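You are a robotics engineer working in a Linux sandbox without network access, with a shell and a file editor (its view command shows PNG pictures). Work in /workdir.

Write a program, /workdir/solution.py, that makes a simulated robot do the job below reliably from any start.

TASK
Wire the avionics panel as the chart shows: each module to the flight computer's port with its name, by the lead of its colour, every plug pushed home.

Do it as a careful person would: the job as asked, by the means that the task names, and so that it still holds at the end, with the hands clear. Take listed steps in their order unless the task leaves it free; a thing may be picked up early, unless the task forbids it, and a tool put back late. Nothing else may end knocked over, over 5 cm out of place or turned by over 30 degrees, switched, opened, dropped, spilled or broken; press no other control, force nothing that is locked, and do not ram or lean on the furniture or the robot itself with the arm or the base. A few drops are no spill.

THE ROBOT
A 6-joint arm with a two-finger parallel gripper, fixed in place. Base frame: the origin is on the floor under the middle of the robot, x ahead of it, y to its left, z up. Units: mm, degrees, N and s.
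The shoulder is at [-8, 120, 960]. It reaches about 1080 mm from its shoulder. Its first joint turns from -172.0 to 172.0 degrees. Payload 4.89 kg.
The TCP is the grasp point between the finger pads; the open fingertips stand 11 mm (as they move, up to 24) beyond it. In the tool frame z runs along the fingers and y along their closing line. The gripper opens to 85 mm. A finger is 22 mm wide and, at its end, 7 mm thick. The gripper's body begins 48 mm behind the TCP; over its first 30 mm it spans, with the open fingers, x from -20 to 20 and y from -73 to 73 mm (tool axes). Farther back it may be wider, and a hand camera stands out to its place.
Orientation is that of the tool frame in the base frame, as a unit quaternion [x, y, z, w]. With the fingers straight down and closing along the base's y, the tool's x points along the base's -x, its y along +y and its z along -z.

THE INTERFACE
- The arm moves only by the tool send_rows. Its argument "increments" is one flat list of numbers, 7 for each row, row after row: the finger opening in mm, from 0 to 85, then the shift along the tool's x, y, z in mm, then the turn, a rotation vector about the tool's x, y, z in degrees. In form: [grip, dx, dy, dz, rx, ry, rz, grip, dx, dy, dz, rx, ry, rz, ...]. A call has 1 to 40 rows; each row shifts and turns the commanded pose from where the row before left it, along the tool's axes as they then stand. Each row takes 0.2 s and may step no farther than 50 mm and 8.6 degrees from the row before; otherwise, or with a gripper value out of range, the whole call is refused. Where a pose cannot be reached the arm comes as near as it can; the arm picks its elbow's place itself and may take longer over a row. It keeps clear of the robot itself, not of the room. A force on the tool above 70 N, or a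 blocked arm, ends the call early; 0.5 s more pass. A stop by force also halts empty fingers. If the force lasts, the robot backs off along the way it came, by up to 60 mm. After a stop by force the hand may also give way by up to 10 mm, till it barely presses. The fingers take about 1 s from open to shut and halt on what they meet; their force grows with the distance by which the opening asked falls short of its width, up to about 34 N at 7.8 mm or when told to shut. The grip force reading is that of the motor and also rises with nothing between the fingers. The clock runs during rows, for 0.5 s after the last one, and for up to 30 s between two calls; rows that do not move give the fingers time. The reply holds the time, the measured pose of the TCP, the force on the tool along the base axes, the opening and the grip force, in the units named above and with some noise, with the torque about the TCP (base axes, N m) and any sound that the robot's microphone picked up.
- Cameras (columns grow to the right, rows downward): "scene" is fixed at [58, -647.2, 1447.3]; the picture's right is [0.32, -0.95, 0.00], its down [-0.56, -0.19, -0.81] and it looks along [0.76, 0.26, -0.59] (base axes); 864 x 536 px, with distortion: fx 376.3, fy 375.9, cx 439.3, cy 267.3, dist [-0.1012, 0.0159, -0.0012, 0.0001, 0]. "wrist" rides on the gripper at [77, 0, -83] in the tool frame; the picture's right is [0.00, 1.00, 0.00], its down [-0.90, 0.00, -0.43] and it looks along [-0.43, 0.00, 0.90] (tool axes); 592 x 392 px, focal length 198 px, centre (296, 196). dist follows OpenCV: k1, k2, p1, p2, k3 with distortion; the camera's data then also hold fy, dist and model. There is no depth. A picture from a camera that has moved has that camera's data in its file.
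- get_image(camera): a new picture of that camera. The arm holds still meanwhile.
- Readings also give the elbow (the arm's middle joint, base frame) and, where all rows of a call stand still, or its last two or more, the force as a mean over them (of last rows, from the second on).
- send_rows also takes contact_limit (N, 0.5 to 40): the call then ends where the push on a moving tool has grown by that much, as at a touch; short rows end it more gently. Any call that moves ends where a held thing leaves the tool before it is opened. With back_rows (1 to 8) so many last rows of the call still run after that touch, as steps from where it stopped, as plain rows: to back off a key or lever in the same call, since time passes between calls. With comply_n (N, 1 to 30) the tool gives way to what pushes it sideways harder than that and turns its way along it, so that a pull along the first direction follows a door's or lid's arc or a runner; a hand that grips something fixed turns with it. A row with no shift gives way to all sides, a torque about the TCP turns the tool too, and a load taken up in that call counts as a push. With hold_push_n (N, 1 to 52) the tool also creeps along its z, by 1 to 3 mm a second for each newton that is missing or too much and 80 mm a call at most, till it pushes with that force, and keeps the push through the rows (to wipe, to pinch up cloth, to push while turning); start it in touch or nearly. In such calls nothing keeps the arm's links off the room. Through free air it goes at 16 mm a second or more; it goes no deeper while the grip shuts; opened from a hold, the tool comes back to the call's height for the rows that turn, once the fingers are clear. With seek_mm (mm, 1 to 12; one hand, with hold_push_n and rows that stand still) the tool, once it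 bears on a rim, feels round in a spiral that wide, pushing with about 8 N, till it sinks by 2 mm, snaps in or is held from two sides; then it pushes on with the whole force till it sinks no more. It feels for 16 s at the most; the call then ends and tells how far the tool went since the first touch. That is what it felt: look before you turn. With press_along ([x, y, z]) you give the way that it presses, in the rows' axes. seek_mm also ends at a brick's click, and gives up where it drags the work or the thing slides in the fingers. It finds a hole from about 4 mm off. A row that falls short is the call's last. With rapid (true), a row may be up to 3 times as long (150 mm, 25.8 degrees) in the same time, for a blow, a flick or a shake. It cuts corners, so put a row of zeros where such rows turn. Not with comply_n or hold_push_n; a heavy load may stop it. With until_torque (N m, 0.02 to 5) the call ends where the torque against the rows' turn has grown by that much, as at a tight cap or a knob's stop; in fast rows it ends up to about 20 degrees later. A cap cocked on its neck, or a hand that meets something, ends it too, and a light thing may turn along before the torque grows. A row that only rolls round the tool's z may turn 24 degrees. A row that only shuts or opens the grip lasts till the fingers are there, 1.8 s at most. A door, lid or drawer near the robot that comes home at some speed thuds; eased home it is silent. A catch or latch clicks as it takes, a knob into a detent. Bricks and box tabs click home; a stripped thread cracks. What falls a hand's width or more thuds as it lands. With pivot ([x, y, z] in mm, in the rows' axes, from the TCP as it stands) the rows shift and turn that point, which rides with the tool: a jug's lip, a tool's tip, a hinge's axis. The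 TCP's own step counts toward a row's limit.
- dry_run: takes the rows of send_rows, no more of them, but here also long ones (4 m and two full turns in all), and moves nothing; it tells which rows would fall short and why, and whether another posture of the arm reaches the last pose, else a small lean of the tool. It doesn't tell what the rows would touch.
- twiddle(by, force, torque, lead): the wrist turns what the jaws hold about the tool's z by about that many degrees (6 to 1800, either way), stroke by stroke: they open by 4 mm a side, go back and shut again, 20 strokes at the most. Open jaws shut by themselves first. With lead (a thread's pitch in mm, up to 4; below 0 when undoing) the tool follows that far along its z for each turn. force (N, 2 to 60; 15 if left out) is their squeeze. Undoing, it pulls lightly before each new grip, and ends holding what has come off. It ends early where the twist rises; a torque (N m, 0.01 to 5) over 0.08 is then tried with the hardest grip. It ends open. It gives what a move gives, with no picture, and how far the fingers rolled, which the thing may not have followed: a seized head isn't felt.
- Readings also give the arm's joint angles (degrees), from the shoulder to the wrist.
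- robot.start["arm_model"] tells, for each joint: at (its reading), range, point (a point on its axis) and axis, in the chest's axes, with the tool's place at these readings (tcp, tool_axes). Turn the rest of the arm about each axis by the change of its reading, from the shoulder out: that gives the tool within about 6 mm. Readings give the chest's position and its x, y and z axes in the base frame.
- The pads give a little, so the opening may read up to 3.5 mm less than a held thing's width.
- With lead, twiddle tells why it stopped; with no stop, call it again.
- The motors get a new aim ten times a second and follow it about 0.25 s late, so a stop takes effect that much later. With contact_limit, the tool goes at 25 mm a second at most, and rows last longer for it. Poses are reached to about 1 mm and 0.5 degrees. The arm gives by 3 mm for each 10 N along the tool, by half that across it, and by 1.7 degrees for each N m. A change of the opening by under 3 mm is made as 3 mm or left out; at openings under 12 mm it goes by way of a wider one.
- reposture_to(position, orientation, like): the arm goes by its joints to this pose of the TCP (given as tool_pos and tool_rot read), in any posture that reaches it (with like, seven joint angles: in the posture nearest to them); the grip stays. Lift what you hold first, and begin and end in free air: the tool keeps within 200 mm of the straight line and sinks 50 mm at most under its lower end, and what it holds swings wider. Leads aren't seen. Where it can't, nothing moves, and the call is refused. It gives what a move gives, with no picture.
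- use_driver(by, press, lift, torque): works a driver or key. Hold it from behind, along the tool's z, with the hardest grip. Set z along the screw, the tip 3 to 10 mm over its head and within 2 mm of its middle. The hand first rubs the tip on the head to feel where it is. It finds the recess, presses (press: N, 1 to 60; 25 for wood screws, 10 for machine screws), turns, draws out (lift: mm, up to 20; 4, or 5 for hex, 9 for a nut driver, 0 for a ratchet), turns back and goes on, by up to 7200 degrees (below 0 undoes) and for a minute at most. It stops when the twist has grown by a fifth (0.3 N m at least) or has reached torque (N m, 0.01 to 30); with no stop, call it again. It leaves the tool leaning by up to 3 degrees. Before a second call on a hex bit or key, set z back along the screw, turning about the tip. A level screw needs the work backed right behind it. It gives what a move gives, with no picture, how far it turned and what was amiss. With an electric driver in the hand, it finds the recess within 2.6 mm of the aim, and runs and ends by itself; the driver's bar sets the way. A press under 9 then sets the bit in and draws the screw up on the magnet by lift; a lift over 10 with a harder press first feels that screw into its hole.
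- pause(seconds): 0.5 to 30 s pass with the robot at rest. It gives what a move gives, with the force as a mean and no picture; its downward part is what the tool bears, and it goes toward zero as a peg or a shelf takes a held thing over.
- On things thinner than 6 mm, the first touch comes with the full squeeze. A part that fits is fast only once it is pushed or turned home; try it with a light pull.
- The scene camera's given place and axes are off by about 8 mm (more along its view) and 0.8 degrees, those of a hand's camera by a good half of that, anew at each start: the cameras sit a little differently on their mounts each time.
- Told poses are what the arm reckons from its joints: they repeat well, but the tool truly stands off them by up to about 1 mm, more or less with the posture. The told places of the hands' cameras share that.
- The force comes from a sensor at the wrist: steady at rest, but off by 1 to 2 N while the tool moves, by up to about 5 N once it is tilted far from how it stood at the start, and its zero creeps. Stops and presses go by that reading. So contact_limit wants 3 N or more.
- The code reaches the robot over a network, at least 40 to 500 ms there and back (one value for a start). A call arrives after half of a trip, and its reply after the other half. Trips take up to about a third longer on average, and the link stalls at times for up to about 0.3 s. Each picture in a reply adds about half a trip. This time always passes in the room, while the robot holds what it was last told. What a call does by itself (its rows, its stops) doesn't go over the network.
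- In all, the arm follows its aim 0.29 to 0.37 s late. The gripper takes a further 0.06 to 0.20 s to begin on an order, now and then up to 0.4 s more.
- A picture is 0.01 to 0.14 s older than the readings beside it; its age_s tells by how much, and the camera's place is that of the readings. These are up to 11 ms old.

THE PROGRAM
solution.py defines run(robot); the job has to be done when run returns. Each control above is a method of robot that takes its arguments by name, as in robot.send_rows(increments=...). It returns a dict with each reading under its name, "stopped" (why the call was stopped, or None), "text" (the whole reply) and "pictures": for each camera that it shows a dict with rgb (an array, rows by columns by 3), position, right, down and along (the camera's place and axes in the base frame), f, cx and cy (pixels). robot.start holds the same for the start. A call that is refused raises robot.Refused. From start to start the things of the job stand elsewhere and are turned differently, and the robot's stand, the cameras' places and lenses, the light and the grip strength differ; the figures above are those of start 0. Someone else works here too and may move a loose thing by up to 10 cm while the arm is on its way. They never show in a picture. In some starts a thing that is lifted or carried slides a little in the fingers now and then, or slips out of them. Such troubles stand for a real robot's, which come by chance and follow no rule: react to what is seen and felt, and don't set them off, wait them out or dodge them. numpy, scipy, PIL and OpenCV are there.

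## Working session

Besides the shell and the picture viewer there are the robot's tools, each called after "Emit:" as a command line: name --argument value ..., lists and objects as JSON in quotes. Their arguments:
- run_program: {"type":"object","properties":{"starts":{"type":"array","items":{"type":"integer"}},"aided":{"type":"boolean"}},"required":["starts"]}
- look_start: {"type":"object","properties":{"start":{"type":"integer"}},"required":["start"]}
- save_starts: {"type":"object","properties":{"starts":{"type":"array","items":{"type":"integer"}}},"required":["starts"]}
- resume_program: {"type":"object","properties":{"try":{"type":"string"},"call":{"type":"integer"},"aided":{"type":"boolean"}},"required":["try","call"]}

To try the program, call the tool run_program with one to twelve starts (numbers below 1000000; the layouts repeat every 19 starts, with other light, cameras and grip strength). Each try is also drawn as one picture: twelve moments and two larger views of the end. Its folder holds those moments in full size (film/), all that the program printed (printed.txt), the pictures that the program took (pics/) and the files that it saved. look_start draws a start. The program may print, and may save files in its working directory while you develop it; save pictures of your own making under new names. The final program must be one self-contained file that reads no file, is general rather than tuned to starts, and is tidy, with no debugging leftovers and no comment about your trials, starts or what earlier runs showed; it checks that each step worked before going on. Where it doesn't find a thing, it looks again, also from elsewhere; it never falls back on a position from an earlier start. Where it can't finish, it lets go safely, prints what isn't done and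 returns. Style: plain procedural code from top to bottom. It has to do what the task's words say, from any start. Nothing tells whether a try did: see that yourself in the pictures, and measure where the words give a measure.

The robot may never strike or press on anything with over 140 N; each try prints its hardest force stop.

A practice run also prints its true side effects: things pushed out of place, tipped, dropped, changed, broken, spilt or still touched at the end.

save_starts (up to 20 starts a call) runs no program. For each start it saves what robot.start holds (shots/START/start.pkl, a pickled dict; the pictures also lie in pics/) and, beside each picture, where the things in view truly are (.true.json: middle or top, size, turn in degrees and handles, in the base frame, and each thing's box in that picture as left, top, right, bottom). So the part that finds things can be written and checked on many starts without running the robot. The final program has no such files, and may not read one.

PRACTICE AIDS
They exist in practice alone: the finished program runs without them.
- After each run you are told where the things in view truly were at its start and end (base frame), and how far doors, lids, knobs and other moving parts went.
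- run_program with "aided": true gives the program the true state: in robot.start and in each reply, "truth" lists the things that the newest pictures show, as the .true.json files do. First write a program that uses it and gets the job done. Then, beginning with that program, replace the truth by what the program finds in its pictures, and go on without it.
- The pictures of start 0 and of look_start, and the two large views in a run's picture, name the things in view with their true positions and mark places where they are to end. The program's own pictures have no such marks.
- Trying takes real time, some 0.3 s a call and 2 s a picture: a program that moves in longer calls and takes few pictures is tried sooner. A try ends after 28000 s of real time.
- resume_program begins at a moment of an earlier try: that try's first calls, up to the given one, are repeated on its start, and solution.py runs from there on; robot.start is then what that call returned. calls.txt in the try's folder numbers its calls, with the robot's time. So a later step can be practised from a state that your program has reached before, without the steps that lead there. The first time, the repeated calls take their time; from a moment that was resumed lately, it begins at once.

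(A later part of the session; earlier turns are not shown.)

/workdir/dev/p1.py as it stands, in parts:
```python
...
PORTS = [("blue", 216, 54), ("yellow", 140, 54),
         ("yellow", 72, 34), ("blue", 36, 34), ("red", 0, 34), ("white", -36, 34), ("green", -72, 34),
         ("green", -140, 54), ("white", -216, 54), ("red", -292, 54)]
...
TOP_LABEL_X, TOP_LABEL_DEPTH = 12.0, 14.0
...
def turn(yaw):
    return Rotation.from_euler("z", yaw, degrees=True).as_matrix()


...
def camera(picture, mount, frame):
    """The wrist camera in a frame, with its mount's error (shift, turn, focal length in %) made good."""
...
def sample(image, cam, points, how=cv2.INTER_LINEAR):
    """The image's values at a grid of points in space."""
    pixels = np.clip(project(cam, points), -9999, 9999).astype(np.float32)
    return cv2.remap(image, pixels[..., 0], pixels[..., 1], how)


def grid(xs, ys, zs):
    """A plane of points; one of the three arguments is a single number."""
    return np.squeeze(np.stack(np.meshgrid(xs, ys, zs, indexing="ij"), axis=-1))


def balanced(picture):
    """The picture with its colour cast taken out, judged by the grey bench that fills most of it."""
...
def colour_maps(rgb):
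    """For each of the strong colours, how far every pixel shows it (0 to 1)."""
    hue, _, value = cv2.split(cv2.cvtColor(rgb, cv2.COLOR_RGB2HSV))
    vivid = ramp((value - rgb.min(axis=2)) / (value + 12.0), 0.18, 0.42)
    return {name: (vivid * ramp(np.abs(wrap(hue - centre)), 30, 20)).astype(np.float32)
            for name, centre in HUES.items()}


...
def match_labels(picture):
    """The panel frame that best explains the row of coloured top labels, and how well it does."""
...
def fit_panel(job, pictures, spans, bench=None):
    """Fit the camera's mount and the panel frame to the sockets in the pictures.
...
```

View /tmp/m1.png

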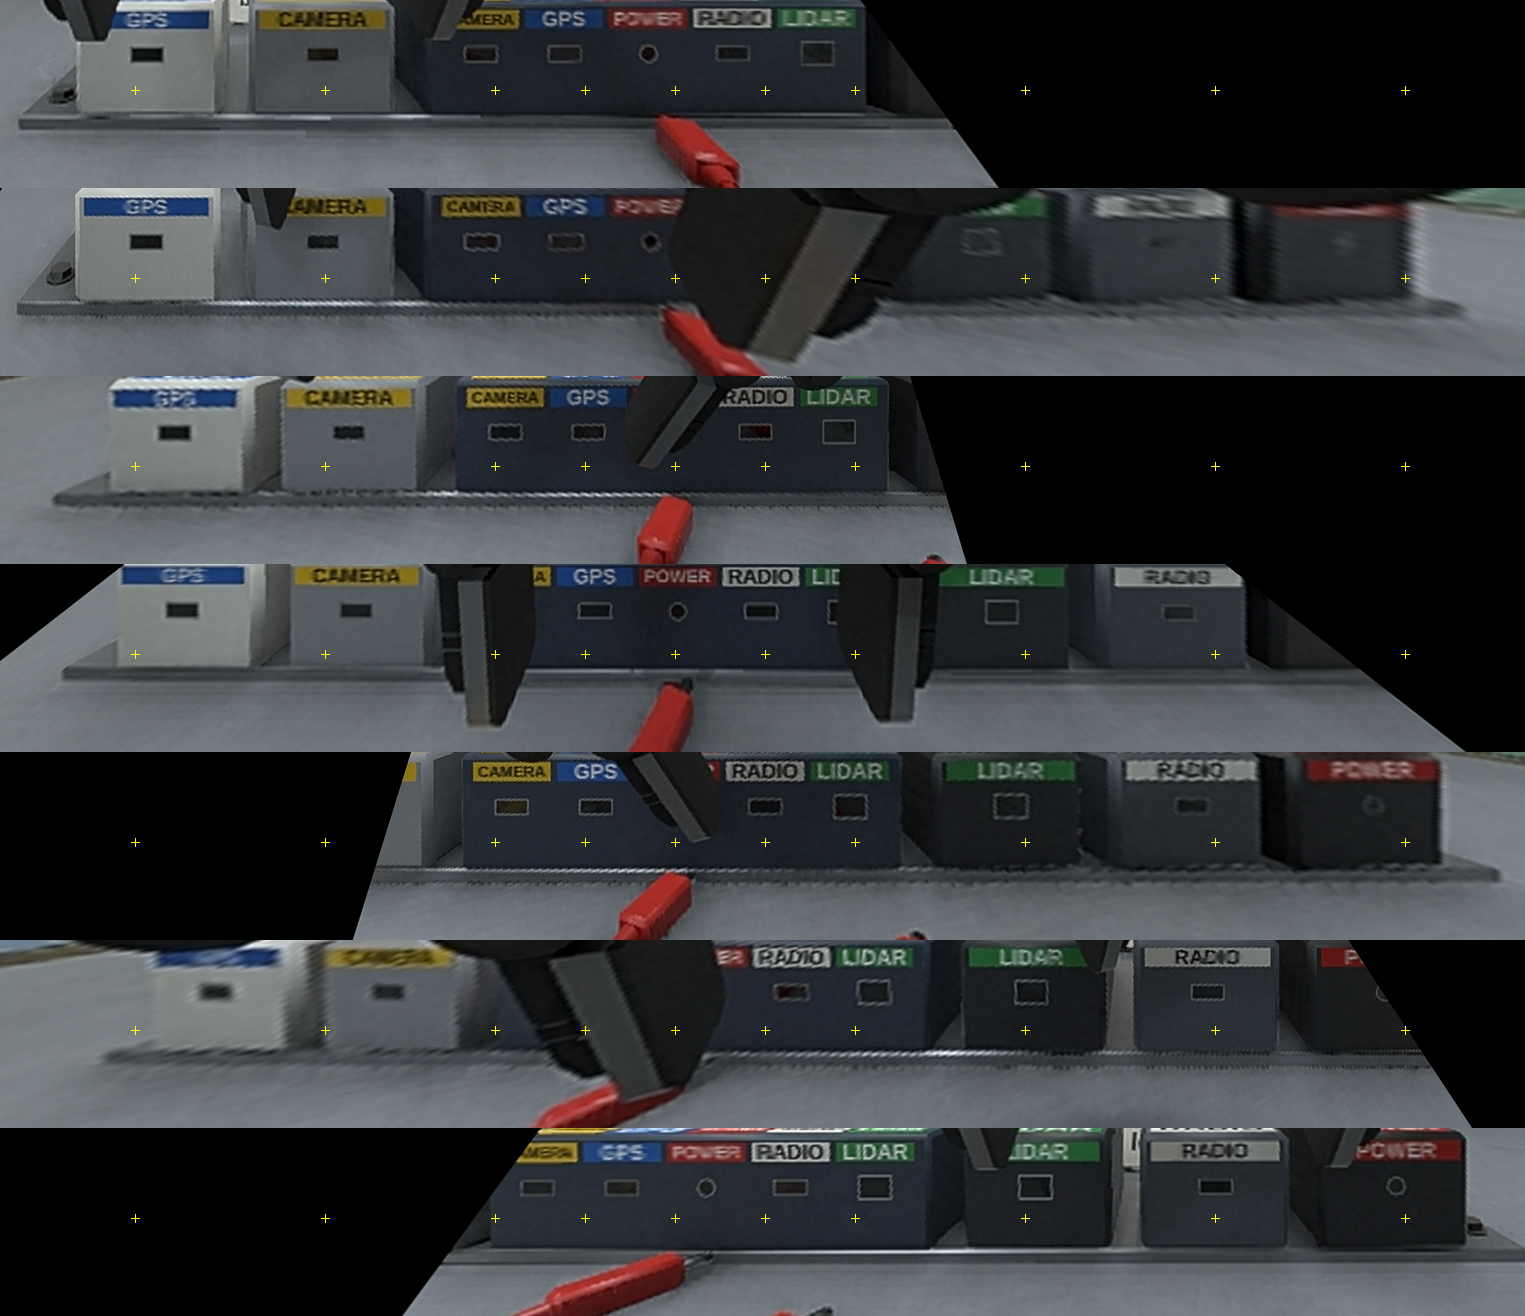

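```bash
cd /workdir && ls . dev runs && cat dev/p1.py
```

```text
.:
dev
pics
runs
shots
solution.py
start0

dev:
__pycache__
cal0.py
collect.py
hook.py
lib0.py
ortho.py
p1.py
r1.py
r2.py
r3.py
r4.py
t1.py
x0.npy

runs:
002_start0
003_start0
004_start0
005_start0
006_start1
008_start0
008_start11
008_start17
"""Wire the avionics panel: five coloured leads, each from its module to the flight computer.

Units are mm, degrees and N. The panel frame has its origin on the bench under the middle of the
flight computer's front, x into the panel, y along it to the left and z up. Plugs, sockets and hand
poses are given in that frame.
"""
from types import SimpleNamespace

import cv2
import numpy as np
from scipy.optimize import least_squares
from scipy.spatial.transform import Rotation

# The panel: each port's colour, place along the front and label width.
PORTS = [("blue", 216, 54), ("yellow", 140, 54),
         ("yellow", 72, 34), ("blue", 36, 34), ("red", 0, 34), ("white", -36, 34), ("green", -72, 34),
         ("green", -140, 54), ("white", -216, 54), ("red", -292, 54)]
PORT_HEIGHT = 34.0
PANEL_HEIGHT = 56.0
TOP_LABEL_X, TOP_LABEL_DEPTH = 12.0, 14.0

# The connectors: the body's width and height, the socket's hole, how far the metal nose stands ahead of
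# the body's middle, and how deep it goes in.
FLAT = SimpleNamespace(width=17.0, height=10.0, hole=(13.0, 5.5), round=False, nose=25.0, depth=9.3)
SQUARE = SimpleNamespace(width=16.0, height=13.0, hole=(13.0, 9.5), round=False, nose=28.0, depth=13.3)
BARREL = SimpleNamespace(width=13.0, height=12.0, hole=(6.5, 6.5), round=True, nose=26.0, depth=10.0)
KINDS = {"blue": FLAT, "yellow": FLAT, "white": FLAT, "green": SQUARE, "red": BARREL}
BODY_LENGTH = 28.0
HUES = {"red": 2, "yellow": 48, "green": 130, "blue": 216}

WIDE_OPEN = 85.0
SHUT = 0.0


class Trouble(Exception):
    """The job cannot go on."""


# ---------------------------------------------------------------- geometry

def turn(yaw):
    return Rotation.from_euler("z", yaw, degrees=True).as_matrix()


def hand(yaw=0.0, lean=0.0, roll=0.0):
    """Tool axes: fingers down, the camera behind, and the wrist leaning back by lean."""
    return Rotation.from_euler("ZYX", [yaw, -lean, roll], degrees=True).as_matrix() @ np.diag([-1.0, 1.0, -1.0])


def ramp(value, low, high):
    return np.clip((value - low) / (high - low), 0.0, 1.0)


def wrap(angle):
    return (angle + 180.0) % 360.0 - 180.0


def to_base(frame, points):
    return np.asarray(points, float) @ turn(frame[3]).T + frame[:3]


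def from_base(frame, points):
    return (np.asarray(points, float) - frame[:3]) @ turn(frame[3])


def arm_sizes(start):
    """The arm's link lengths and the place where its first two axes cross."""
    model = start["arm_model"]
    point, axis = np.array(model["point"]), np.array(model["axis"])
    shoulder, elbow, wrist, tcp = point[1], point[3], point[4], np.array(model["tcp"])
    links = sum(np.linalg.norm(np.cross(b - a, axis[1])) for a, b in ((shoulder, elbow), (elbow, wrist)))
    return SimpleNamespace(root=np.array(start["chest position"]) + [point[0][0], point[0][1], shoulder[2]],
                           links=links, side=abs((point[5] - point[0]) @ axis[1]),
                           wrist=abs((tcp - point[5]) @ axis[5]), tool=abs((tcp - point[5]) @ axis[6]))


def spare_reach(job, position, axes):
    """By how much the arm could stretch farther at this pose of the hand."""
    arm, fingers = job.arm, turn(job.frame[3]) @ axes[:, 2]
    wrist = to_base(job.frame, position) - arm.tool * fingers - arm.root
    heading = np.arctan2(wrist[1], wrist[0]) - np.arcsin(min(1.0, arm.side / np.hypot(*wrist[:2])))
    across = np.array([-np.sin(heading), np.cos(heading), 0.0])
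    link = np.cross(fingers, across)
    return arm.links - np.linalg.norm(wrist - arm.side * across - arm.wrist * link / np.linalg.norm(link))


# ---------------------------------------------------------------- motion

def tool_pose(job):
    """The measured place and axes of the hand."""
    axes = Rotation.from_quat(job.reading["tool_rot"]).as_matrix()
    return from_base(job.frame, job.reading["tool_pos"]), turn(job.frame[3]).T @ axes


def tool_force(job):
    """The force on the hand, as a mean where the reading has one."""
    return np.array(job.reading.get("mean force", job.reading["ft_force"])) @ turn(job.frame[3])


def set_frame(job, frame):
    """Change the frame that poses are given in."""
    frame = np.array(frame, float)
    job.aim = from_base(frame, to_base(job.frame, job.aim))
    job.axes = turn(job.frame[3] - frame[3]) @ job.axes
    job.frame = frame


def send(job, rows, **options):
    job.reading = job.robot.send_rows(increments=[float(value) for row in rows for value in row], **options)
    job.snapped = job.snapped or "snap" in str(job.reading.get("heard", ""))
    return job.reading["stopped"]


def move(job, position, axes=None, grip=None, step=35.0, rest=1, **options):
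    """Move the hand in a straight line. Returns why it was stopped, or None."""
    position = np.array(position, float)
    axes = job.axes if axes is None else axes
    job.grip = job.grip if grip is None else grip
    start, start_axes, way = job.aim, job.axes, position - job.aim
    swing = Rotation.from_matrix(start_axes.T @ axes).as_rotvec(degrees=True)
    count = int(max(1, np.ceil(np.linalg.norm(way) / step), np.ceil(np.linalg.norm(swing) / 8.0)))

    def axes_at(share):
        return start_axes @ Rotation.from_rotvec(swing * share, degrees=True).as_matrix()

    rows = [[job.grip, *(way @ axes_at(i / count) / count), *(swing / count)] for i in range(count)]
    rows += [[job.grip, 0, 0, 0, 0, 0, 0]] * rest
    for first in range(0, len(rows), 40):
        stopped = send(job, rows[first:first + 40], **options)
        if stopped:
            here, here_axes = tool_pose(job)
            share = np.clip((here - start) @ way / max(way @ way, 1e-6), 0.0, 1.0)
            job.aim, job.axes = start + share * way, axes_at(share)
            if np.linalg.norm(job.aim - here) > 3.0 or np.abs(job.axes - here_axes).max() > 0.03:
                job.aim, job.axes = here, here_axes
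            return stopped
    job.aim, job.axes = position, axes
    return None


def trim(job, share=1.0):
    """Take the hand's measured offset from its aim into account in the next move. For free air only."""
    here, here_axes = tool_pose(job)
    twist = Rotation.from_matrix(job.axes.T @ here_axes).as_rotvec()
    job.aim = job.aim + share * (here - job.aim)
    job.axes = job.axes @ Rotation.from_rotvec(share * twist).as_matrix()


def travel(job, position, axes, grip=None):
    """A move through free air, which must not meet anything."""
    for _ in range(2):
        stopped = move(job, position, axes, grip)
        if not stopped:
            here, here_axes = tool_pose(job)
            if np.linalg.norm(here - job.aim) > 1.5 or np.abs(here_axes - job.axes).max() > 0.015:
                trim(job, 0.7)
            return
    raise Trouble(f"the arm was stopped on its way ({stopped})")


# ---------------------------------------------------------------- pictures

def look(job):
    return job.robot.get_image(camera="wrist")["pictures"]["wrist"]


def camera(picture, mount, frame):
    """The wrist camera in a frame, with its mount's error (shift, turn, focal length in %) made good."""
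    axes = np.array([picture["right"], picture["down"], picture["along"]]).T
    true_axes = axes @ Rotation.from_rotvec(mount[3:6], degrees=True).as_matrix()
    return SimpleNamespace(place=from_base(frame, picture["position"] + axes @ mount[:3]),
                           axes=turn(frame[3]).T @ true_axes, f=picture["f"] * (1 + mount[6] / 100),
                           centre=np.array([picture["cx"], picture["cy"]]))


def project(cam, points):
    local = (np.asarray(points, float) - cam.place) @ cam.axes
    return cam.f * local[..., :2] / np.maximum(local[..., 2:], 1.0) + cam.centre


def sample(image, cam, points, how=cv2.INTER_LINEAR):
    """The image's values at a grid of points in space."""
    pixels = np.clip(project(cam, points), -9999, 9999).astype(np.float32)
    return cv2.remap(image, pixels[..., 0], pixels[..., 1], how)


def grid(xs, ys, zs):
    """A plane of points; one of the three arguments is a single number."""
    return np.squeeze(np.stack(np.meshgrid(xs, ys, zs, indexing="ij"), axis=-1))


def balanced(picture):
    """The picture with its colour cast taken out, judged by the grey bench that fills most of it."""
    rgb = cv2.GaussianBlur(picture["rgb"].astype(np.float32), (0, 0), 0.6)
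    pixels = rgb[::4, ::4].reshape(-1, 3)
    light = pixels.mean(axis=1)
    pixels = pixels[(light > np.percentile(light, 45)) & (pixels.max(axis=1) < 250)]
    cast = np.median(pixels / pixels.mean(axis=1, keepdims=True), axis=0)
    return rgb / cast.astype(np.float32)


def colour_maps(rgb):
    """For each of the strong colours, how far every pixel shows it (0 to 1)."""
    hue, _, value = cv2.split(cv2.cvtColor(rgb, cv2.COLOR_RGB2HSV))
    vivid = ramp((value - rgb.min(axis=2)) / (value + 12.0), 0.18, 0.42)
    return {name: (vivid * ramp(np.abs(wrap(hue - centre)), 30, 20)).astype(np.float32)
            for name, centre in HUES.items()}


# ---------------------------------------------------------------- finding the panel

def match_labels(picture):
    """The panel frame that best explains the row of coloured top labels, and how well it does."""
    maps = colour_maps(balanced(picture))
    cam = camera(picture, np.zeros(7), np.zeros(4))
    labels = [port for port in PORTS if port[0] in maps]

    def search(xs, ys, heights, yaws, cell):
        best = (-1.0, None)
        pad = int(330 / cell)
        wide_ys = ys[0] + cell * np.arange(-pad, len(ys) + pad)
        for height in heights:
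            for yaw in yaws:
                points = grid(xs + TOP_LABEL_X, wide_ys, height + PANEL_HEIGHT) @ turn(yaw).T
                flat = {name: sample(layer, cam, points) for name, layer in maps.items()}
                score = 0.0
                for name, y, width in labels:
                    size = (int(width / cell) | 1, int(TOP_LABEL_DEPTH / cell) | 1)
                    inner = cv2.blur(flat[name], size)
                    around = cv2.blur(flat[name], (size[0] + 2 * int(12 / cell), size[1] + 2 * int(6 / cell)))
                    first = pad + int(round(y / cell))
                    score = score + np.sqrt(np.maximum(inner - 0.6 * around, 0))[:, first:first + len(ys)]
                i, j = np.unravel_index(score.argmax(), score.shape)
                if score[i, j] > best[0]:
                    best = (score[i, j], np.array([*(turn(yaw) @ [xs[i], ys[j], height]), yaw]))
        return best[0] / len(labels), best[1]

    _, rough = search(np.arange(560, 1080, 4.0), np.arange(-320, 420, 4.0),
                      np.arange(680, 801, 20.0), np.arange(-15, 16, 1.5), 4.0)
    x, y, z = rough[:3] @ turn(rough[3])
    return search(x + np.arange(-50, 50, 2.0), y + np.arange(-40, 40, 2.0),
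                  z + np.arange(-18, 19, 3.0), rough[3] + np.arange(-1.5, 1.6, 0.75), 2.0)


def find_panel(job):
    for x, y, z in ((690, 70, 1020), (690, -110, 1050), (690, 250, 1050), (560, 70, 1120)):
        travel(job, (x, y, z), hand(lean=25), WIDE_OPEN)
        score, frame = match_labels(look(job))
        if score > 0.4:
            set_frame(job, frame)
            return
    raise Trouble("the panel was not found")


def socket_patterns(kind, cell):
    """Orthonormal patterns for a socket's picture: three for its surroundings, two for hole and rim."""
    width, height = kind.hole
    y, z = np.meshgrid(*[cell * np.arange(-n, n + 1) for n in (int((width / 2 + 3.5) / cell), int((height / 2 + 3.5) / cell))],
                       indexing="ij")
    out = np.hypot(y, z) - width / 2 if kind.round else np.maximum(abs(y) - width / 2, abs(z) - height / 2)
    hole, whole = ramp(out, cell / 2, -cell / 2), ramp(out - 1.0, cell / 2, -cell / 2)
    shapes = [np.ones_like(y), y, z] + [cv2.GaussianBlur(s, (0, 0), 0.7 / cell) for s in (hole, whole - hole)]
    basis = np.linalg.qr(np.array([shape.ravel() for shape in shapes]).T)[0]
    return [column.reshape(y.shape).astype(np.float32) for column in basis.T]


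def find_socket(grey, cam, port, span, cell=0.4):
    """The pixel of a port's socket, looked for within span of where it should be, or None."""
    patterns = socket_patterns(KINDS[port[0]], cell)
    steps = int(span / cell)
    ys, zs = [cell * np.arange(-(n // 2 + steps), n // 2 + steps + 1) for n in patterns[0].shape]
    points = grid(0.0, port[1] + ys, PORT_HEIGHT + zs)
    pixels = project(cam, points[[0, 0, -1, -1], [0, -1, 0, -1]])
    if (pixels < 0).any() or (pixels > grey.shape[::-1]).any() or np.linalg.norm(points[0, 0] - cam.place) > 280:
        return None
    patch = sample(grey, cam, points, cv2.INTER_CUBIC)
    patch -= patch.mean()
    parts = [cv2.matchTemplate(patch, pattern, cv2.TM_CCORR) ** 2 for pattern in patterns]
    total = cv2.matchTemplate(patch * patch, np.ones_like(patterns[0]), cv2.TM_CCORR)
    fit = (parts[3] + parts[4]) / (total - parts[0] - parts[1] - parts[2] + 0.1)
    i, j = np.unravel_index(fit.argmax(), fit.shape)
    if fit[i, j] < 0.55 or min(i, j) == 0 or max(i, j) == 2 * steps:
        return None
    dy, dz = [0.5 * (a - c) / (a - 2 * b + c - 1e-9) for a, b, c in (fit[i - 1:i + 2, j], fit[i, j - 1:j + 2])]
    return project(cam, [0.0, port[1] + cell * (i + dy - steps), PORT_HEIGHT + cell * (j + dz - steps)])


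def fit_panel(job, pictures, spans, bench=None):
    """Fit the camera's mount and the panel frame to the sockets in the pictures.

    bench is the bench's height where it has been felt. Returns the number of sightings that agree."""
    greys = [np.log(picture["rgb"].astype(np.float32).mean(axis=2) + 8.0) for picture in pictures]
    unknown = np.concatenate([job.mount, job.frame])
    usual = np.array([15, 15, 15, 1.5, 1.5, 1.5, 0.5])

    def misses(values):
        cams = [camera(picture, values[:7], values[7:]) for picture in pictures]
        seen = [project(cams[i], [0.0, port[1], PORT_HEIGHT]) - pixel for i, port, pixel in sightings]
        return np.concatenate(seen + [0.3 * values[:7] / usual, [0.0 if bench is None else values[9] - bench] * 20])

    for span in spans:
        sightings = []
        for i, picture in enumerate(pictures):
            cam = camera(picture, unknown[:7], unknown[7:])
            found = [(i, port, find_socket(greys[i], cam, port, span)) for port in PORTS]
            sightings += [sighting for sighting in found if sighting[2] is not None]
        if len(sightings) < 12:
            return 0
        for loss, scale in (("soft_l1", 1.0), ("cauchy", 0.5)):
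            unknown = least_squares(misses, unknown, loss=loss, f_scale=scale).x
    job.mount = unknown[:7]
    set_frame(job, unknown[7:])
    return int((np.linalg.norm(misses(unknown)[:2 * len(sightings)].reshape(-1, 2), axis=1) < 1.0).sum())


def view_sockets(job, shift):
    """Pictures of the panel's front, with the hand turned differently in each."""
    pictures = []
    for y, yaw, lean, roll in ((170, 0, 35, 0), (130, -30, 25, 0), (60, 0, 30, 22), (0, 0, 5, 0),
                               (-50, 0, 30, -22), (-130, 30, 25, 0), (-190, 0, 35, 0)):
        position = np.array([-55.0, y + shift, 85.0])
        while spare_reach(job, position, hand(yaw, lean, roll)) < 15:
            position[0] -= 10
        travel(job, position, hand(yaw, lean, roll), WIDE_OPEN)
        pictures.append(look(job))
    return pictures


def measure_panel(job):
    pictures = []
    for shift in (0, -35, 35):
        pictures += view_sockets(job, shift)
        if fit_panel(job, pictures, (9, 4, 2)) >= 20:
            return pictures
    raise Trouble("the sockets could not be made out")


def new_job(robot):
    job = SimpleNamespace(robot=robot, reading=robot.start, arm=arm_sizes(robot.start), frame=np.zeros(4),
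                          mount=np.zeros(7), grip=WIDE_OPEN, snapped=False)
    job.aim, job.axes = tool_pose(job)
    return job
```

```bash
cd /workdir && cat dev/hook.py dev/collect.py dev/t1.py; cat dev/lib0.py | head -80
```

```text
# ---- development hook
import pickle as _pickle, time as _time, traceback as _tb
_views = []
_look, _run = look, run
def look(job):
    r = job.robot.get_image(camera="wrist"); p = r["pictures"]["wrist"]
    import sys as _s
    _views.append(dict(picture=p, truth=r.get("truth"), frame=job.frame.copy(), mount=job.mount.copy(), who=_s._getframe(1).f_code.co_name,
                       reading={k: v for k, v in job.reading.items() if k not in ("pictures", "truth")}, home=dict(getattr(job, "home", {}))))
    return p
def run(robot):
    t0 = _time.time()
    try:
        _run(robot)
    finally:
        _pickle.dump(_views, open("out.pkl", "wb"))
        print("real", round(_time.time() - t0), "cpu", round(_time.process_time()))


def run(robot):
    job = new_job(robot)
    find_panel(job)
    coarse = job.frame.copy()
    measure_panel(job)
    print("coarse", np.round(coarse, 1), "fine", np.round(job.frame, 2), "mount", np.round(job.mount, 2))
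    for y in (170, -210):
        travel(job, (-103, y, 217), hand()); look(job)
    plugs = {}
    for v in _views:
        for t in v["truth"]:
            if "plug" in t["name"]: plugs[tuple(t["centre"])] = t
    names = set()
    for t in plugs.values():
        if t["name"] in names and "white" not in t["name"]: continue
        names.add(t["name"])
        c = from_base(job.frame, t["centre"]); yaw = t["yaw"] + 90
        p = c + turn(yaw) @ [30, 0, 115]
        while spare_reach(job, p, hand(yaw, 15)) < 12: p[0] -= 5
        travel(job, p, hand(yaw, 15), 25); look(job)
import pickle,sys,numpy as np,cv2
np.set_printoptions(suppress=True,precision=2,linewidth=200)
from p1 import *
V=pickle.load(open(sys.argv[1]+'/out.pkl','rb'))
print(match_labels(V[0]['picture']))
pics=[v for v in V if v['who']=='view_sockets'][:7]
out=[]
for v in pics:
    p=v['picture']; cam=camera(p,v['mount'],v['frame'])
    im=sample(p['rgb'],cam,grid(0.,np.arange(270,-340,-.4),np.arange(70,-5,-.4)).transpose(1,0,2),cv2.INTER_CUBIC)[...,::-1].copy()
    grey=np.log(p['rgb'].astype(np.float32).mean(2)+8)
    for port in PORTS:
        cv2.drawMarker(im,(int((270-port[1])*2.5),90),(0,255,255),0,8)
    print([i for i,port in enumerate(PORTS) if find_socket(grey,cam,port,9) is not None],[i for i,port in enumerate(PORTS) if find_socket(grey,cam,port,16) is not None])
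    out.append(im)
cv2.imwrite('/tmp/m1.png',np.vstack(out))
import numpy as np, pickle, cv2, time
from scipy.spatial.transform import Rotation as Rot
S = {}
def pose(r):
    return np.array(r['tool_pos'],float), Rot.from_quat(r['tool_rot']).as_matrix()
def down(yaw=0, pitch=0, roll=0):
    return Rot.from_euler('ZYX',[yaw,-pitch,roll],degrees=True).as_matrix() @ np.diag([-1.,1,-1])
def show(tag,r):
    p,R=pose(r); e=Rot.from_matrix(R@np.diag([-1.,1,-1])).as_euler('ZYX',degrees=True)
    print(tag,'->',r['tool_pos'],np.round(e,2),'F',r['ft_force'],'T',r['torque'],'w',r['width'],r['grasp_force'],r['stopped'],'t',r['clock'],[l for l in r['text'].split('\n') if l.split(':')[0] not in ('clock','tool_pos','tool_rot','ft_force','torque','width','grasp_force','joint angles','elbow','chest position','chest axes',"joints allow a turn about the tool's z of")])
def move(robot,p,R,grip,step=40,wait=0,**kw):
    p0,R0=S['p'],S['R']; p=np.array(p,float)
    rv=Rot.from_matrix(R0.T@R).as_rotvec(degrees=True)
    n=max(1,int(np.ceil(max(np.linalg.norm(p-p0)/step,np.linalg.norm(rv)/8))))
    rows=[];Rc=R0
    for i in range(n):
        rows+= [grip,*(Rc.T@(p-p0)/n),*(rv/n)]
        Rc=Rc@Rot.from_rotvec(rv/n,degrees=True).as_matrix()
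    rows+=[grip,0,0,0,0,0,0]*wait
    r=robot.send_rows(increments=[float(x) for x in rows],**kw)
    S['p'],S['R']=p,R
    if r['stopped'] or 'hold_push_n' in kw: S['p'],S['R']=pose(r)
    S['r']=r
    show(f'move {np.round(p,1)}',r)
    return r
def snap(robot,out,cam='wrist'):
    r=robot.get_image(camera=cam); d=dict(S['r']); d['pictures']=r['pictures']; d['truth']=r.get('truth'); out.append(d); return d
def show(tag,r):
    p,R=pose(r); e=Rot.from_matrix(R@np.diag([-1.,1,-1])).as_euler('ZYX',degrees=True)
    extra=[l for l in r['text'].split('\n') if l.split(':')[0] not in ('clock','tool_pos','tool_rot','ft_force','torque','width','grasp_force','joint angles','elbow','chest position','chest axes',"joints allow a turn about the tool's z of",'mean force')]
    if not S.get('quiet'): print(tag,r['tool_pos'],np.round(e,1),'F',r['ft_force'],'w',r['width'],[x[:200] if 'row' not in x[:15] else x[:18] for x in extra])
def tr(robot,out,col):
    d=snap(robot,out); t=[(t['centre'],t['yaw'],t['tilt']) for t in d['truth'] if t['name']==col+' plug']; print('   truth',t); return t
def fine(robot,p,R,grip):
    p=np.array(p,float)
    r=move(robot,p-[8,0,0],R,grip,wait=1,step=10)
    r=move(robot,p-[3,0,0],R,grip,wait=1)
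    for dx in (1.5,0):
        e=np.array(r['tool_pos'])-p; e[0]=0
        S['p']=S['p']+e*0.8
        S['p'][1:]=p[1:]+e[1:]*0.8
        r=move(robot,p-[dx,0,0],R,grip,wait=1)
    return r
```

View /workdir/start0/pics/000_scene.png

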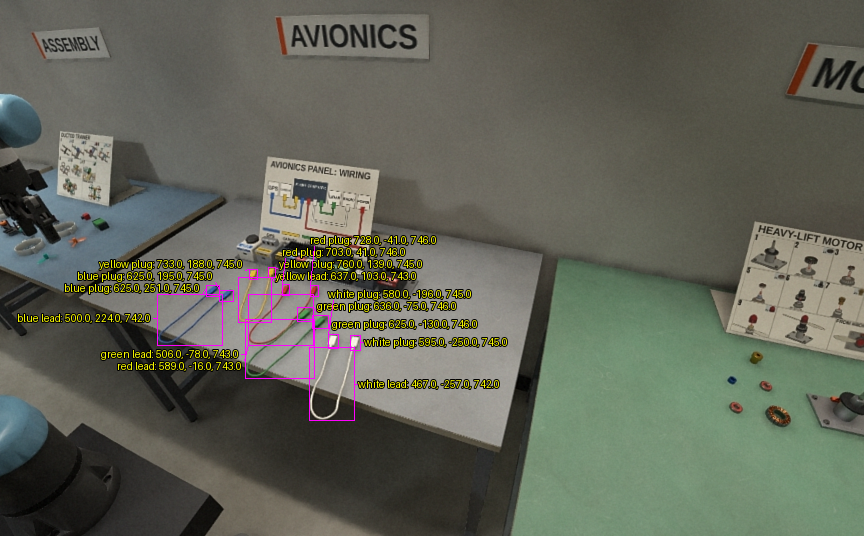

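View /workdir/start0/pics/000_wrist.png

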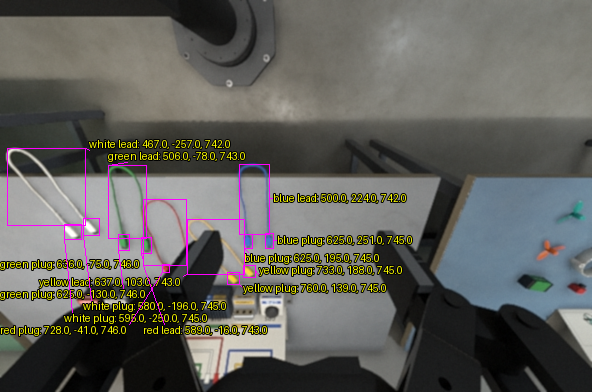

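```bash
cd /workdir/dev && cat > v0.py <<'E'
import pickle,sys,numpy as np,cv2
V=pickle.load(open(sys.argv[1]+'/out.pkl','rb'))
idx=[int(a) for a in sys.argv[2:]] or range(len(V))
print([(i,v['who']) for i,v in enumerate(V)])
ims=[V[i]['picture']['rgb'][...,::-1] for i in idx]
while len(ims)%3: ims.append(ims[0]*0)
cv2.imwrite('/tmp/m1.png',np.vstack([np.hstack(ims[i:i+3]) for i in range(0,len(ims),3)]))
E
python3 v0.py ../runs/008_start11 0 1 2 3 4 5 6 7 8
```

```text
[(0, 'find_panel'), (1, 'view_sockets'), (2, 'view_sockets'), (3, 'view_sockets'), (4, 'view_sockets'), (5, 'view_sockets'), (6, 'view_sockets'), (7, 'view_sockets'), (8, 'view_sockets'), (9, 'view_sockets'), (10, 'view_sockets'), (11, 'view_sockets'), (12, 'view_sockets'), (13, 'view_sockets'), (14, 'view_sockets'), (15, 'view_sockets'), (16, 'view_sockets'), (17, 'view_sockets'), (18, 'view_sockets'), (19, 'view_sockets'), (20, 'view_sockets'), (21, 'view_sockets')]
```

View /tmp/m1.png

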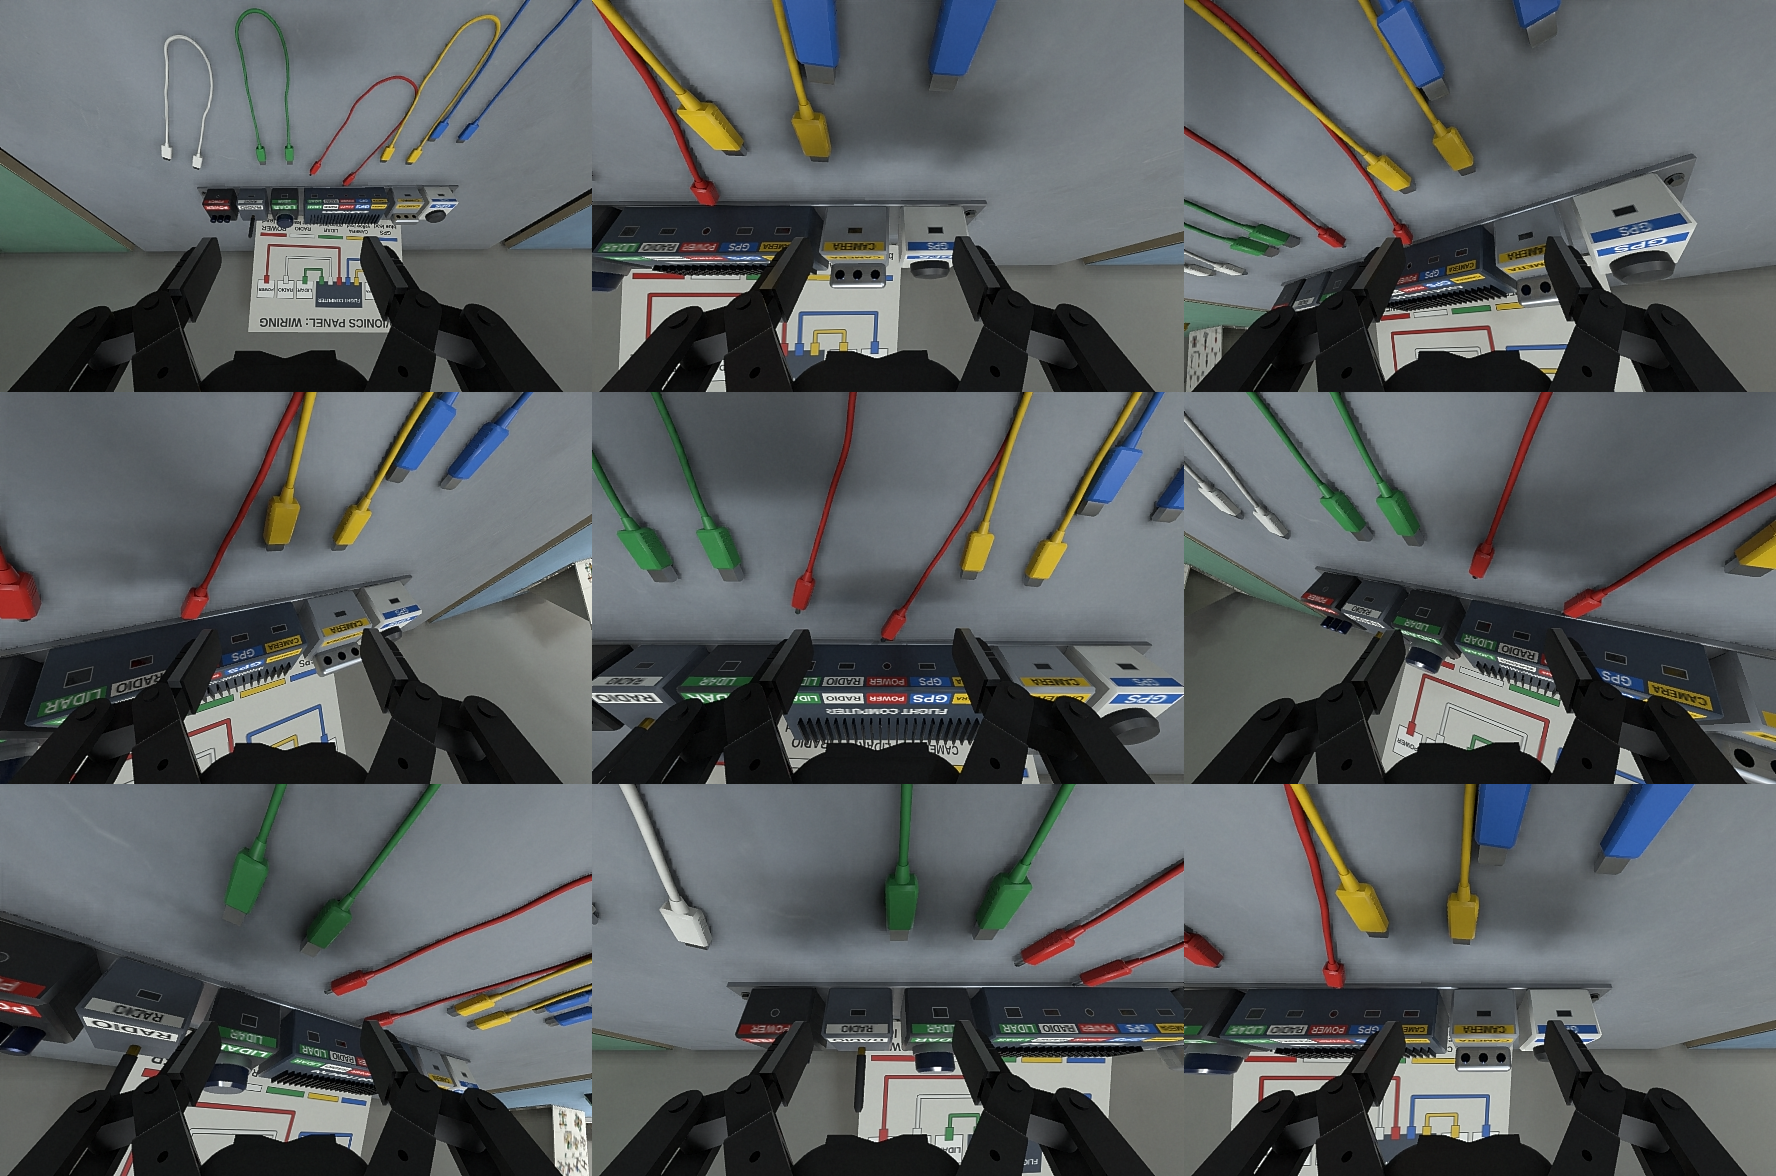

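```bash
cd /workdir/dev && python3 - <<'E'
s=open('p1.py').read()
s=s.replace('''TOP_LABEL_X, TOP_LABEL_DEPTH = 12.0, 14.0
''','''LABEL_ROWS = [(0.0, 49.0, 10.0), (12.0, 56.0, 14.0)]  # front and top: x, z, and depth as seen from above
''')
a=s.index('def match_labels'); b=s.index('def find_panel')
s=s[:a]+'''def match_labels(picture):
    """The panel frame that best explains the rows of coloured labels, and how well it does."""
    maps = colour_maps(balanced(picture))
    cam = camera(picture, np.zeros(7), np.zeros(4))
    labels = [port for port in PORTS if port[0] in maps]

    def search(xs, ys, heights, yaws, cell):
        best = (-1.0, None)
        pad = int(330 / cell)
        wide_ys = ys[0] + cell * np.arange(-pad, len(ys) + pad)
        for height, yaw in product(heights, yaws):
            score = 0.0
            for x, z, depth in LABEL_ROWS:
                points = grid(xs + x, wide_ys, height + z) @ turn(yaw).T
                flat = {name: sample(layer, cam, points) for name, layer in maps.items()}
                for name, y, width in labels:
                    size = (int(width / cell) | 1, int(depth / cell) | 1)
                    inner = cv2.blur(flat[name], size)
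                    around = cv2.blur(flat[name], (size[0] + 2 * int(12 / cell), size[1] + 2 * int(6 / cell)))
                    first = pad + int(round(y / cell))
                    score = score + np.sqrt(np.maximum(inner - 0.6 * around, 0))[:, first:first + len(ys)]
            i, j = np.unravel_index(score.argmax(), score.shape)
            if score[i, j] > best[0]:
                best = (score[i, j], np.array([*(turn(yaw) @ [xs[i], ys[j], height]), yaw]))
        return best[0] / len(labels) / len(LABEL_ROWS), best[1]

    _, rough = search(np.arange(560, 1080, 4.0), np.arange(-320, 420, 4.0),
                      np.arange(680, 801, 20.0), np.arange(-15, 16, 1.5), 4.0)
    x, y, z = rough[:3] @ turn(rough[3])
    return search(x + np.arange(-60, 60, 2.0), y + np.arange(-40, 40, 2.0),
                  z + np.arange(-24, 25, 2.0), rough[3] + np.arange(-2, 2.1, 0.5), 2.0)


'''+s[b:]
s=s.replace("from types import","from itertools import product\nfrom types import")
open('p1.py','w').write(s)
E
cat > t2.py <<'E'
import pickle,sys,numpy as np,cv2,time,glob
np.set_printoptions(suppress=True,precision=2,linewidth=200)
from p1 import *
for d in sys.argv[1:]:
    V=pickle.load(open(d+'/out.pkl','rb'))
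    t=time.time(); sc,fr=match_labels(V[0]['picture']); print(d,round(sc,2),fr,round(time.time()-t,1))
    pics=[v['picture'] for v in V if v['who']=='view_sockets'][:7]
    job=SimpleNamespace(frame=fr,mount=np.zeros(7),aim=np.zeros(3),axes=np.eye(3))
    t=time.time(); n=fit_panel(job,pics,(12,5,2)); print('  ',n,job.frame,job.mount,round(time.time()-t,1))
E
python3 t2.py ../runs/008_start*
```

```text
../runs/008_start0 0.53 [768.  38. 740.   0.] 3.4
   38 [777.78  38.61 738.32  -0.15] [-0.37  1.88  6.4  -0.45  0.09  0.04  0.17] 0.4
../runs/008_start11 0.6 [932.41 186.14 738.     0.5 ] 3.5
   36 [930.29 188.52 738.95   0.04] [ 4.46 -2.36 -1.04  0.08 -0.19  0.43 -0.27] 0.4
../runs/008_start17 0.5 [922.06  86.17 746.     1.5 ] 3.4
   38 [929.53  87.5  739.88   0.02] [ 0.47 -0.82 11.33 -0.38  0.04  0.2  -0.2 ] 0.5
```

```bash
cd /workdir/dev && cat >> t2.py <<'E'
    n=fit_panel(job,pics,(2,),740.); print('  pinned',n,job.frame,job.mount)
    allp=[v['picture'] for v in V if v['who']=='view_sockets']
    if len(allp)>7:
        n=fit_panel(job,allp,(2,2)); print('  all',n,job.frame,job.mount)
        n=fit_panel(job,allp,(2,),740.); print('  all pinned',n,job.frame,job.mount)
E
python3 t2.py ../runs/008_start*; cat ../runs/008_start0/printed.txt; python3 -c "
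import pickle
V=pickle.load(open('../runs/008_start0/out.pkl','rb'))
print(V[3]['reading'])"
```

```text
../runs/008_start0 0.53 [768.  38. 740.   0.] 3.7
   38 [777.78  38.61 738.32  -0.15] [-0.37  1.88  6.4  -0.45  0.09  0.04  0.17] 0.5
  pinned 38 [778.02  38.68 739.93  -0.17] [-0.28  3.61  7.02 -0.36  0.09  0.05 -0.52]
../runs/008_start11 0.6 [932.41 186.14 738.     0.5 ] 3.7
   36 [930.29 188.52 738.95   0.04] [ 4.46 -2.36 -1.04  0.08 -0.19  0.43 -0.27] 0.4
  pinned 36 [930.41 188.52 739.95   0.04] [ 4.48 -1.34 -0.73  0.13 -0.19  0.43 -0.7 ]
  all 104 [930.46 188.73 739.14   0.05] [ 4.65 -2.22 -0.97  0.06 -0.21  0.43 -0.23]
  all pinned 104 [930.55 188.78 739.87   0.04] [ 4.69 -1.42 -0.77  0.11 -0.2   0.43 -0.56]
../runs/008_start17 0.5 [922.06  86.17 746.     1.5 ] 3.3
   38 [929.53  87.5  739.88   0.02] [ 0.47 -0.82 11.33 -0.38  0.04  0.2  -0.2 ] 0.4
  pinned 38 [929.54  87.51 739.99   0.02] [ 0.47 -0.7  11.37 -0.38  0.04  0.2  -0.25]
coarse [770.  38. 740.   0.] fine [ 7.7778e+02  3.8610e+01  7.3832e+02 -1.5000e-01] mount [-0.37  1.88  6.4  -0.45  0.09  0.04  0.17]
real 32 cpu 3
{'stopped': None, 'text': "clock: 13.0\ntool_pos: [714.4, 97.7, 825.0]\ntool_rot: [-0.049, 0.947, 0.187, 0.255]\nft_force: [0.0, 0.5, -1.1]\ntorque: [-0.03, -0.06, 0.01]\nwidth: 85.1\ngrasp_force: 0.1\njoint angles: [-13.7, 33.4, 0.0, 115.9, 173.7, 61.4, -13.2]\nelbow: [289.1, -49.1, 1315.1]\njoints allow a turn about the tool's z of: [180.0, -160.0]\nchest position: [-0.0, 0.1, 959.9]\nchest axes: [[1.0, -0.0001, 0.0], [0.0001, 1.0, 0.0], [0.0, 0.0, 1.0]]", 'clock': 13.0, 'tool_pos': [714.4, 97.7, 825.0], 'tool_rot': [-0.049, 0.947, 0.187, 0.255], 'ft_force': [0.0, 0.5, -1.1], 'torque': [-0.03, -0.06, 0.01], 'width': 85.1, 'grasp_force': 0.1, 'joint angles': [-13.7, 33.4, 0.0, 115.9, 173.7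, 61.4, -13.2], 'elbow': [289.1, -49.1, 1315.1], "joints allow a turn about the tool's z of": [180.0, -160.0], 'chest position': [-0.0, 0.1, 959.9], 'chest axes': [[1.0, -0.0001, 0.0], [0.0001, 1.0, 0.0], [0.0, 0.0, 1.0]]}
```

```bash
cd /workdir && python3 - <<'E'
import json,glob,numpy as np
for s in range(19):
    T=[]
    for f in sorted(glob.glob(f'shots/{s}/*.true.json')+glob.glob(f'shots/{s}/pics/*.true.json')):
        d=json.load(open(f)); T+= d if isinstance(d,list) else d.get('things',[])
    if s==0: print(T[0])
    ch=[t for t in T if 'chart' in t['name']]
    print(s,ch[0]['centre'] if ch else None, ch[0]['yaw'] if ch else None)
E
```

```text
{'name': 'blue lead', 'centre': [500.0, 224.0, 742.0], 'corners': [[424.0, 248.0, 742.0], [424.0, 203.0, 742.0], [599.0, 195.0, 745.0], [600.0, 251.0, 745.0]], 'top_z': 745.0, 'box': [157, 294, 222, 345]}
0 None None
1 None None
2 None None
3 None None
4 None None
5 None None
6 None None
7 None None
8 None None
9 None None
10 None None
11 None None
12 None None
13 None None
14 None None
15 None None
16 None None
17 None None
18 None None
```

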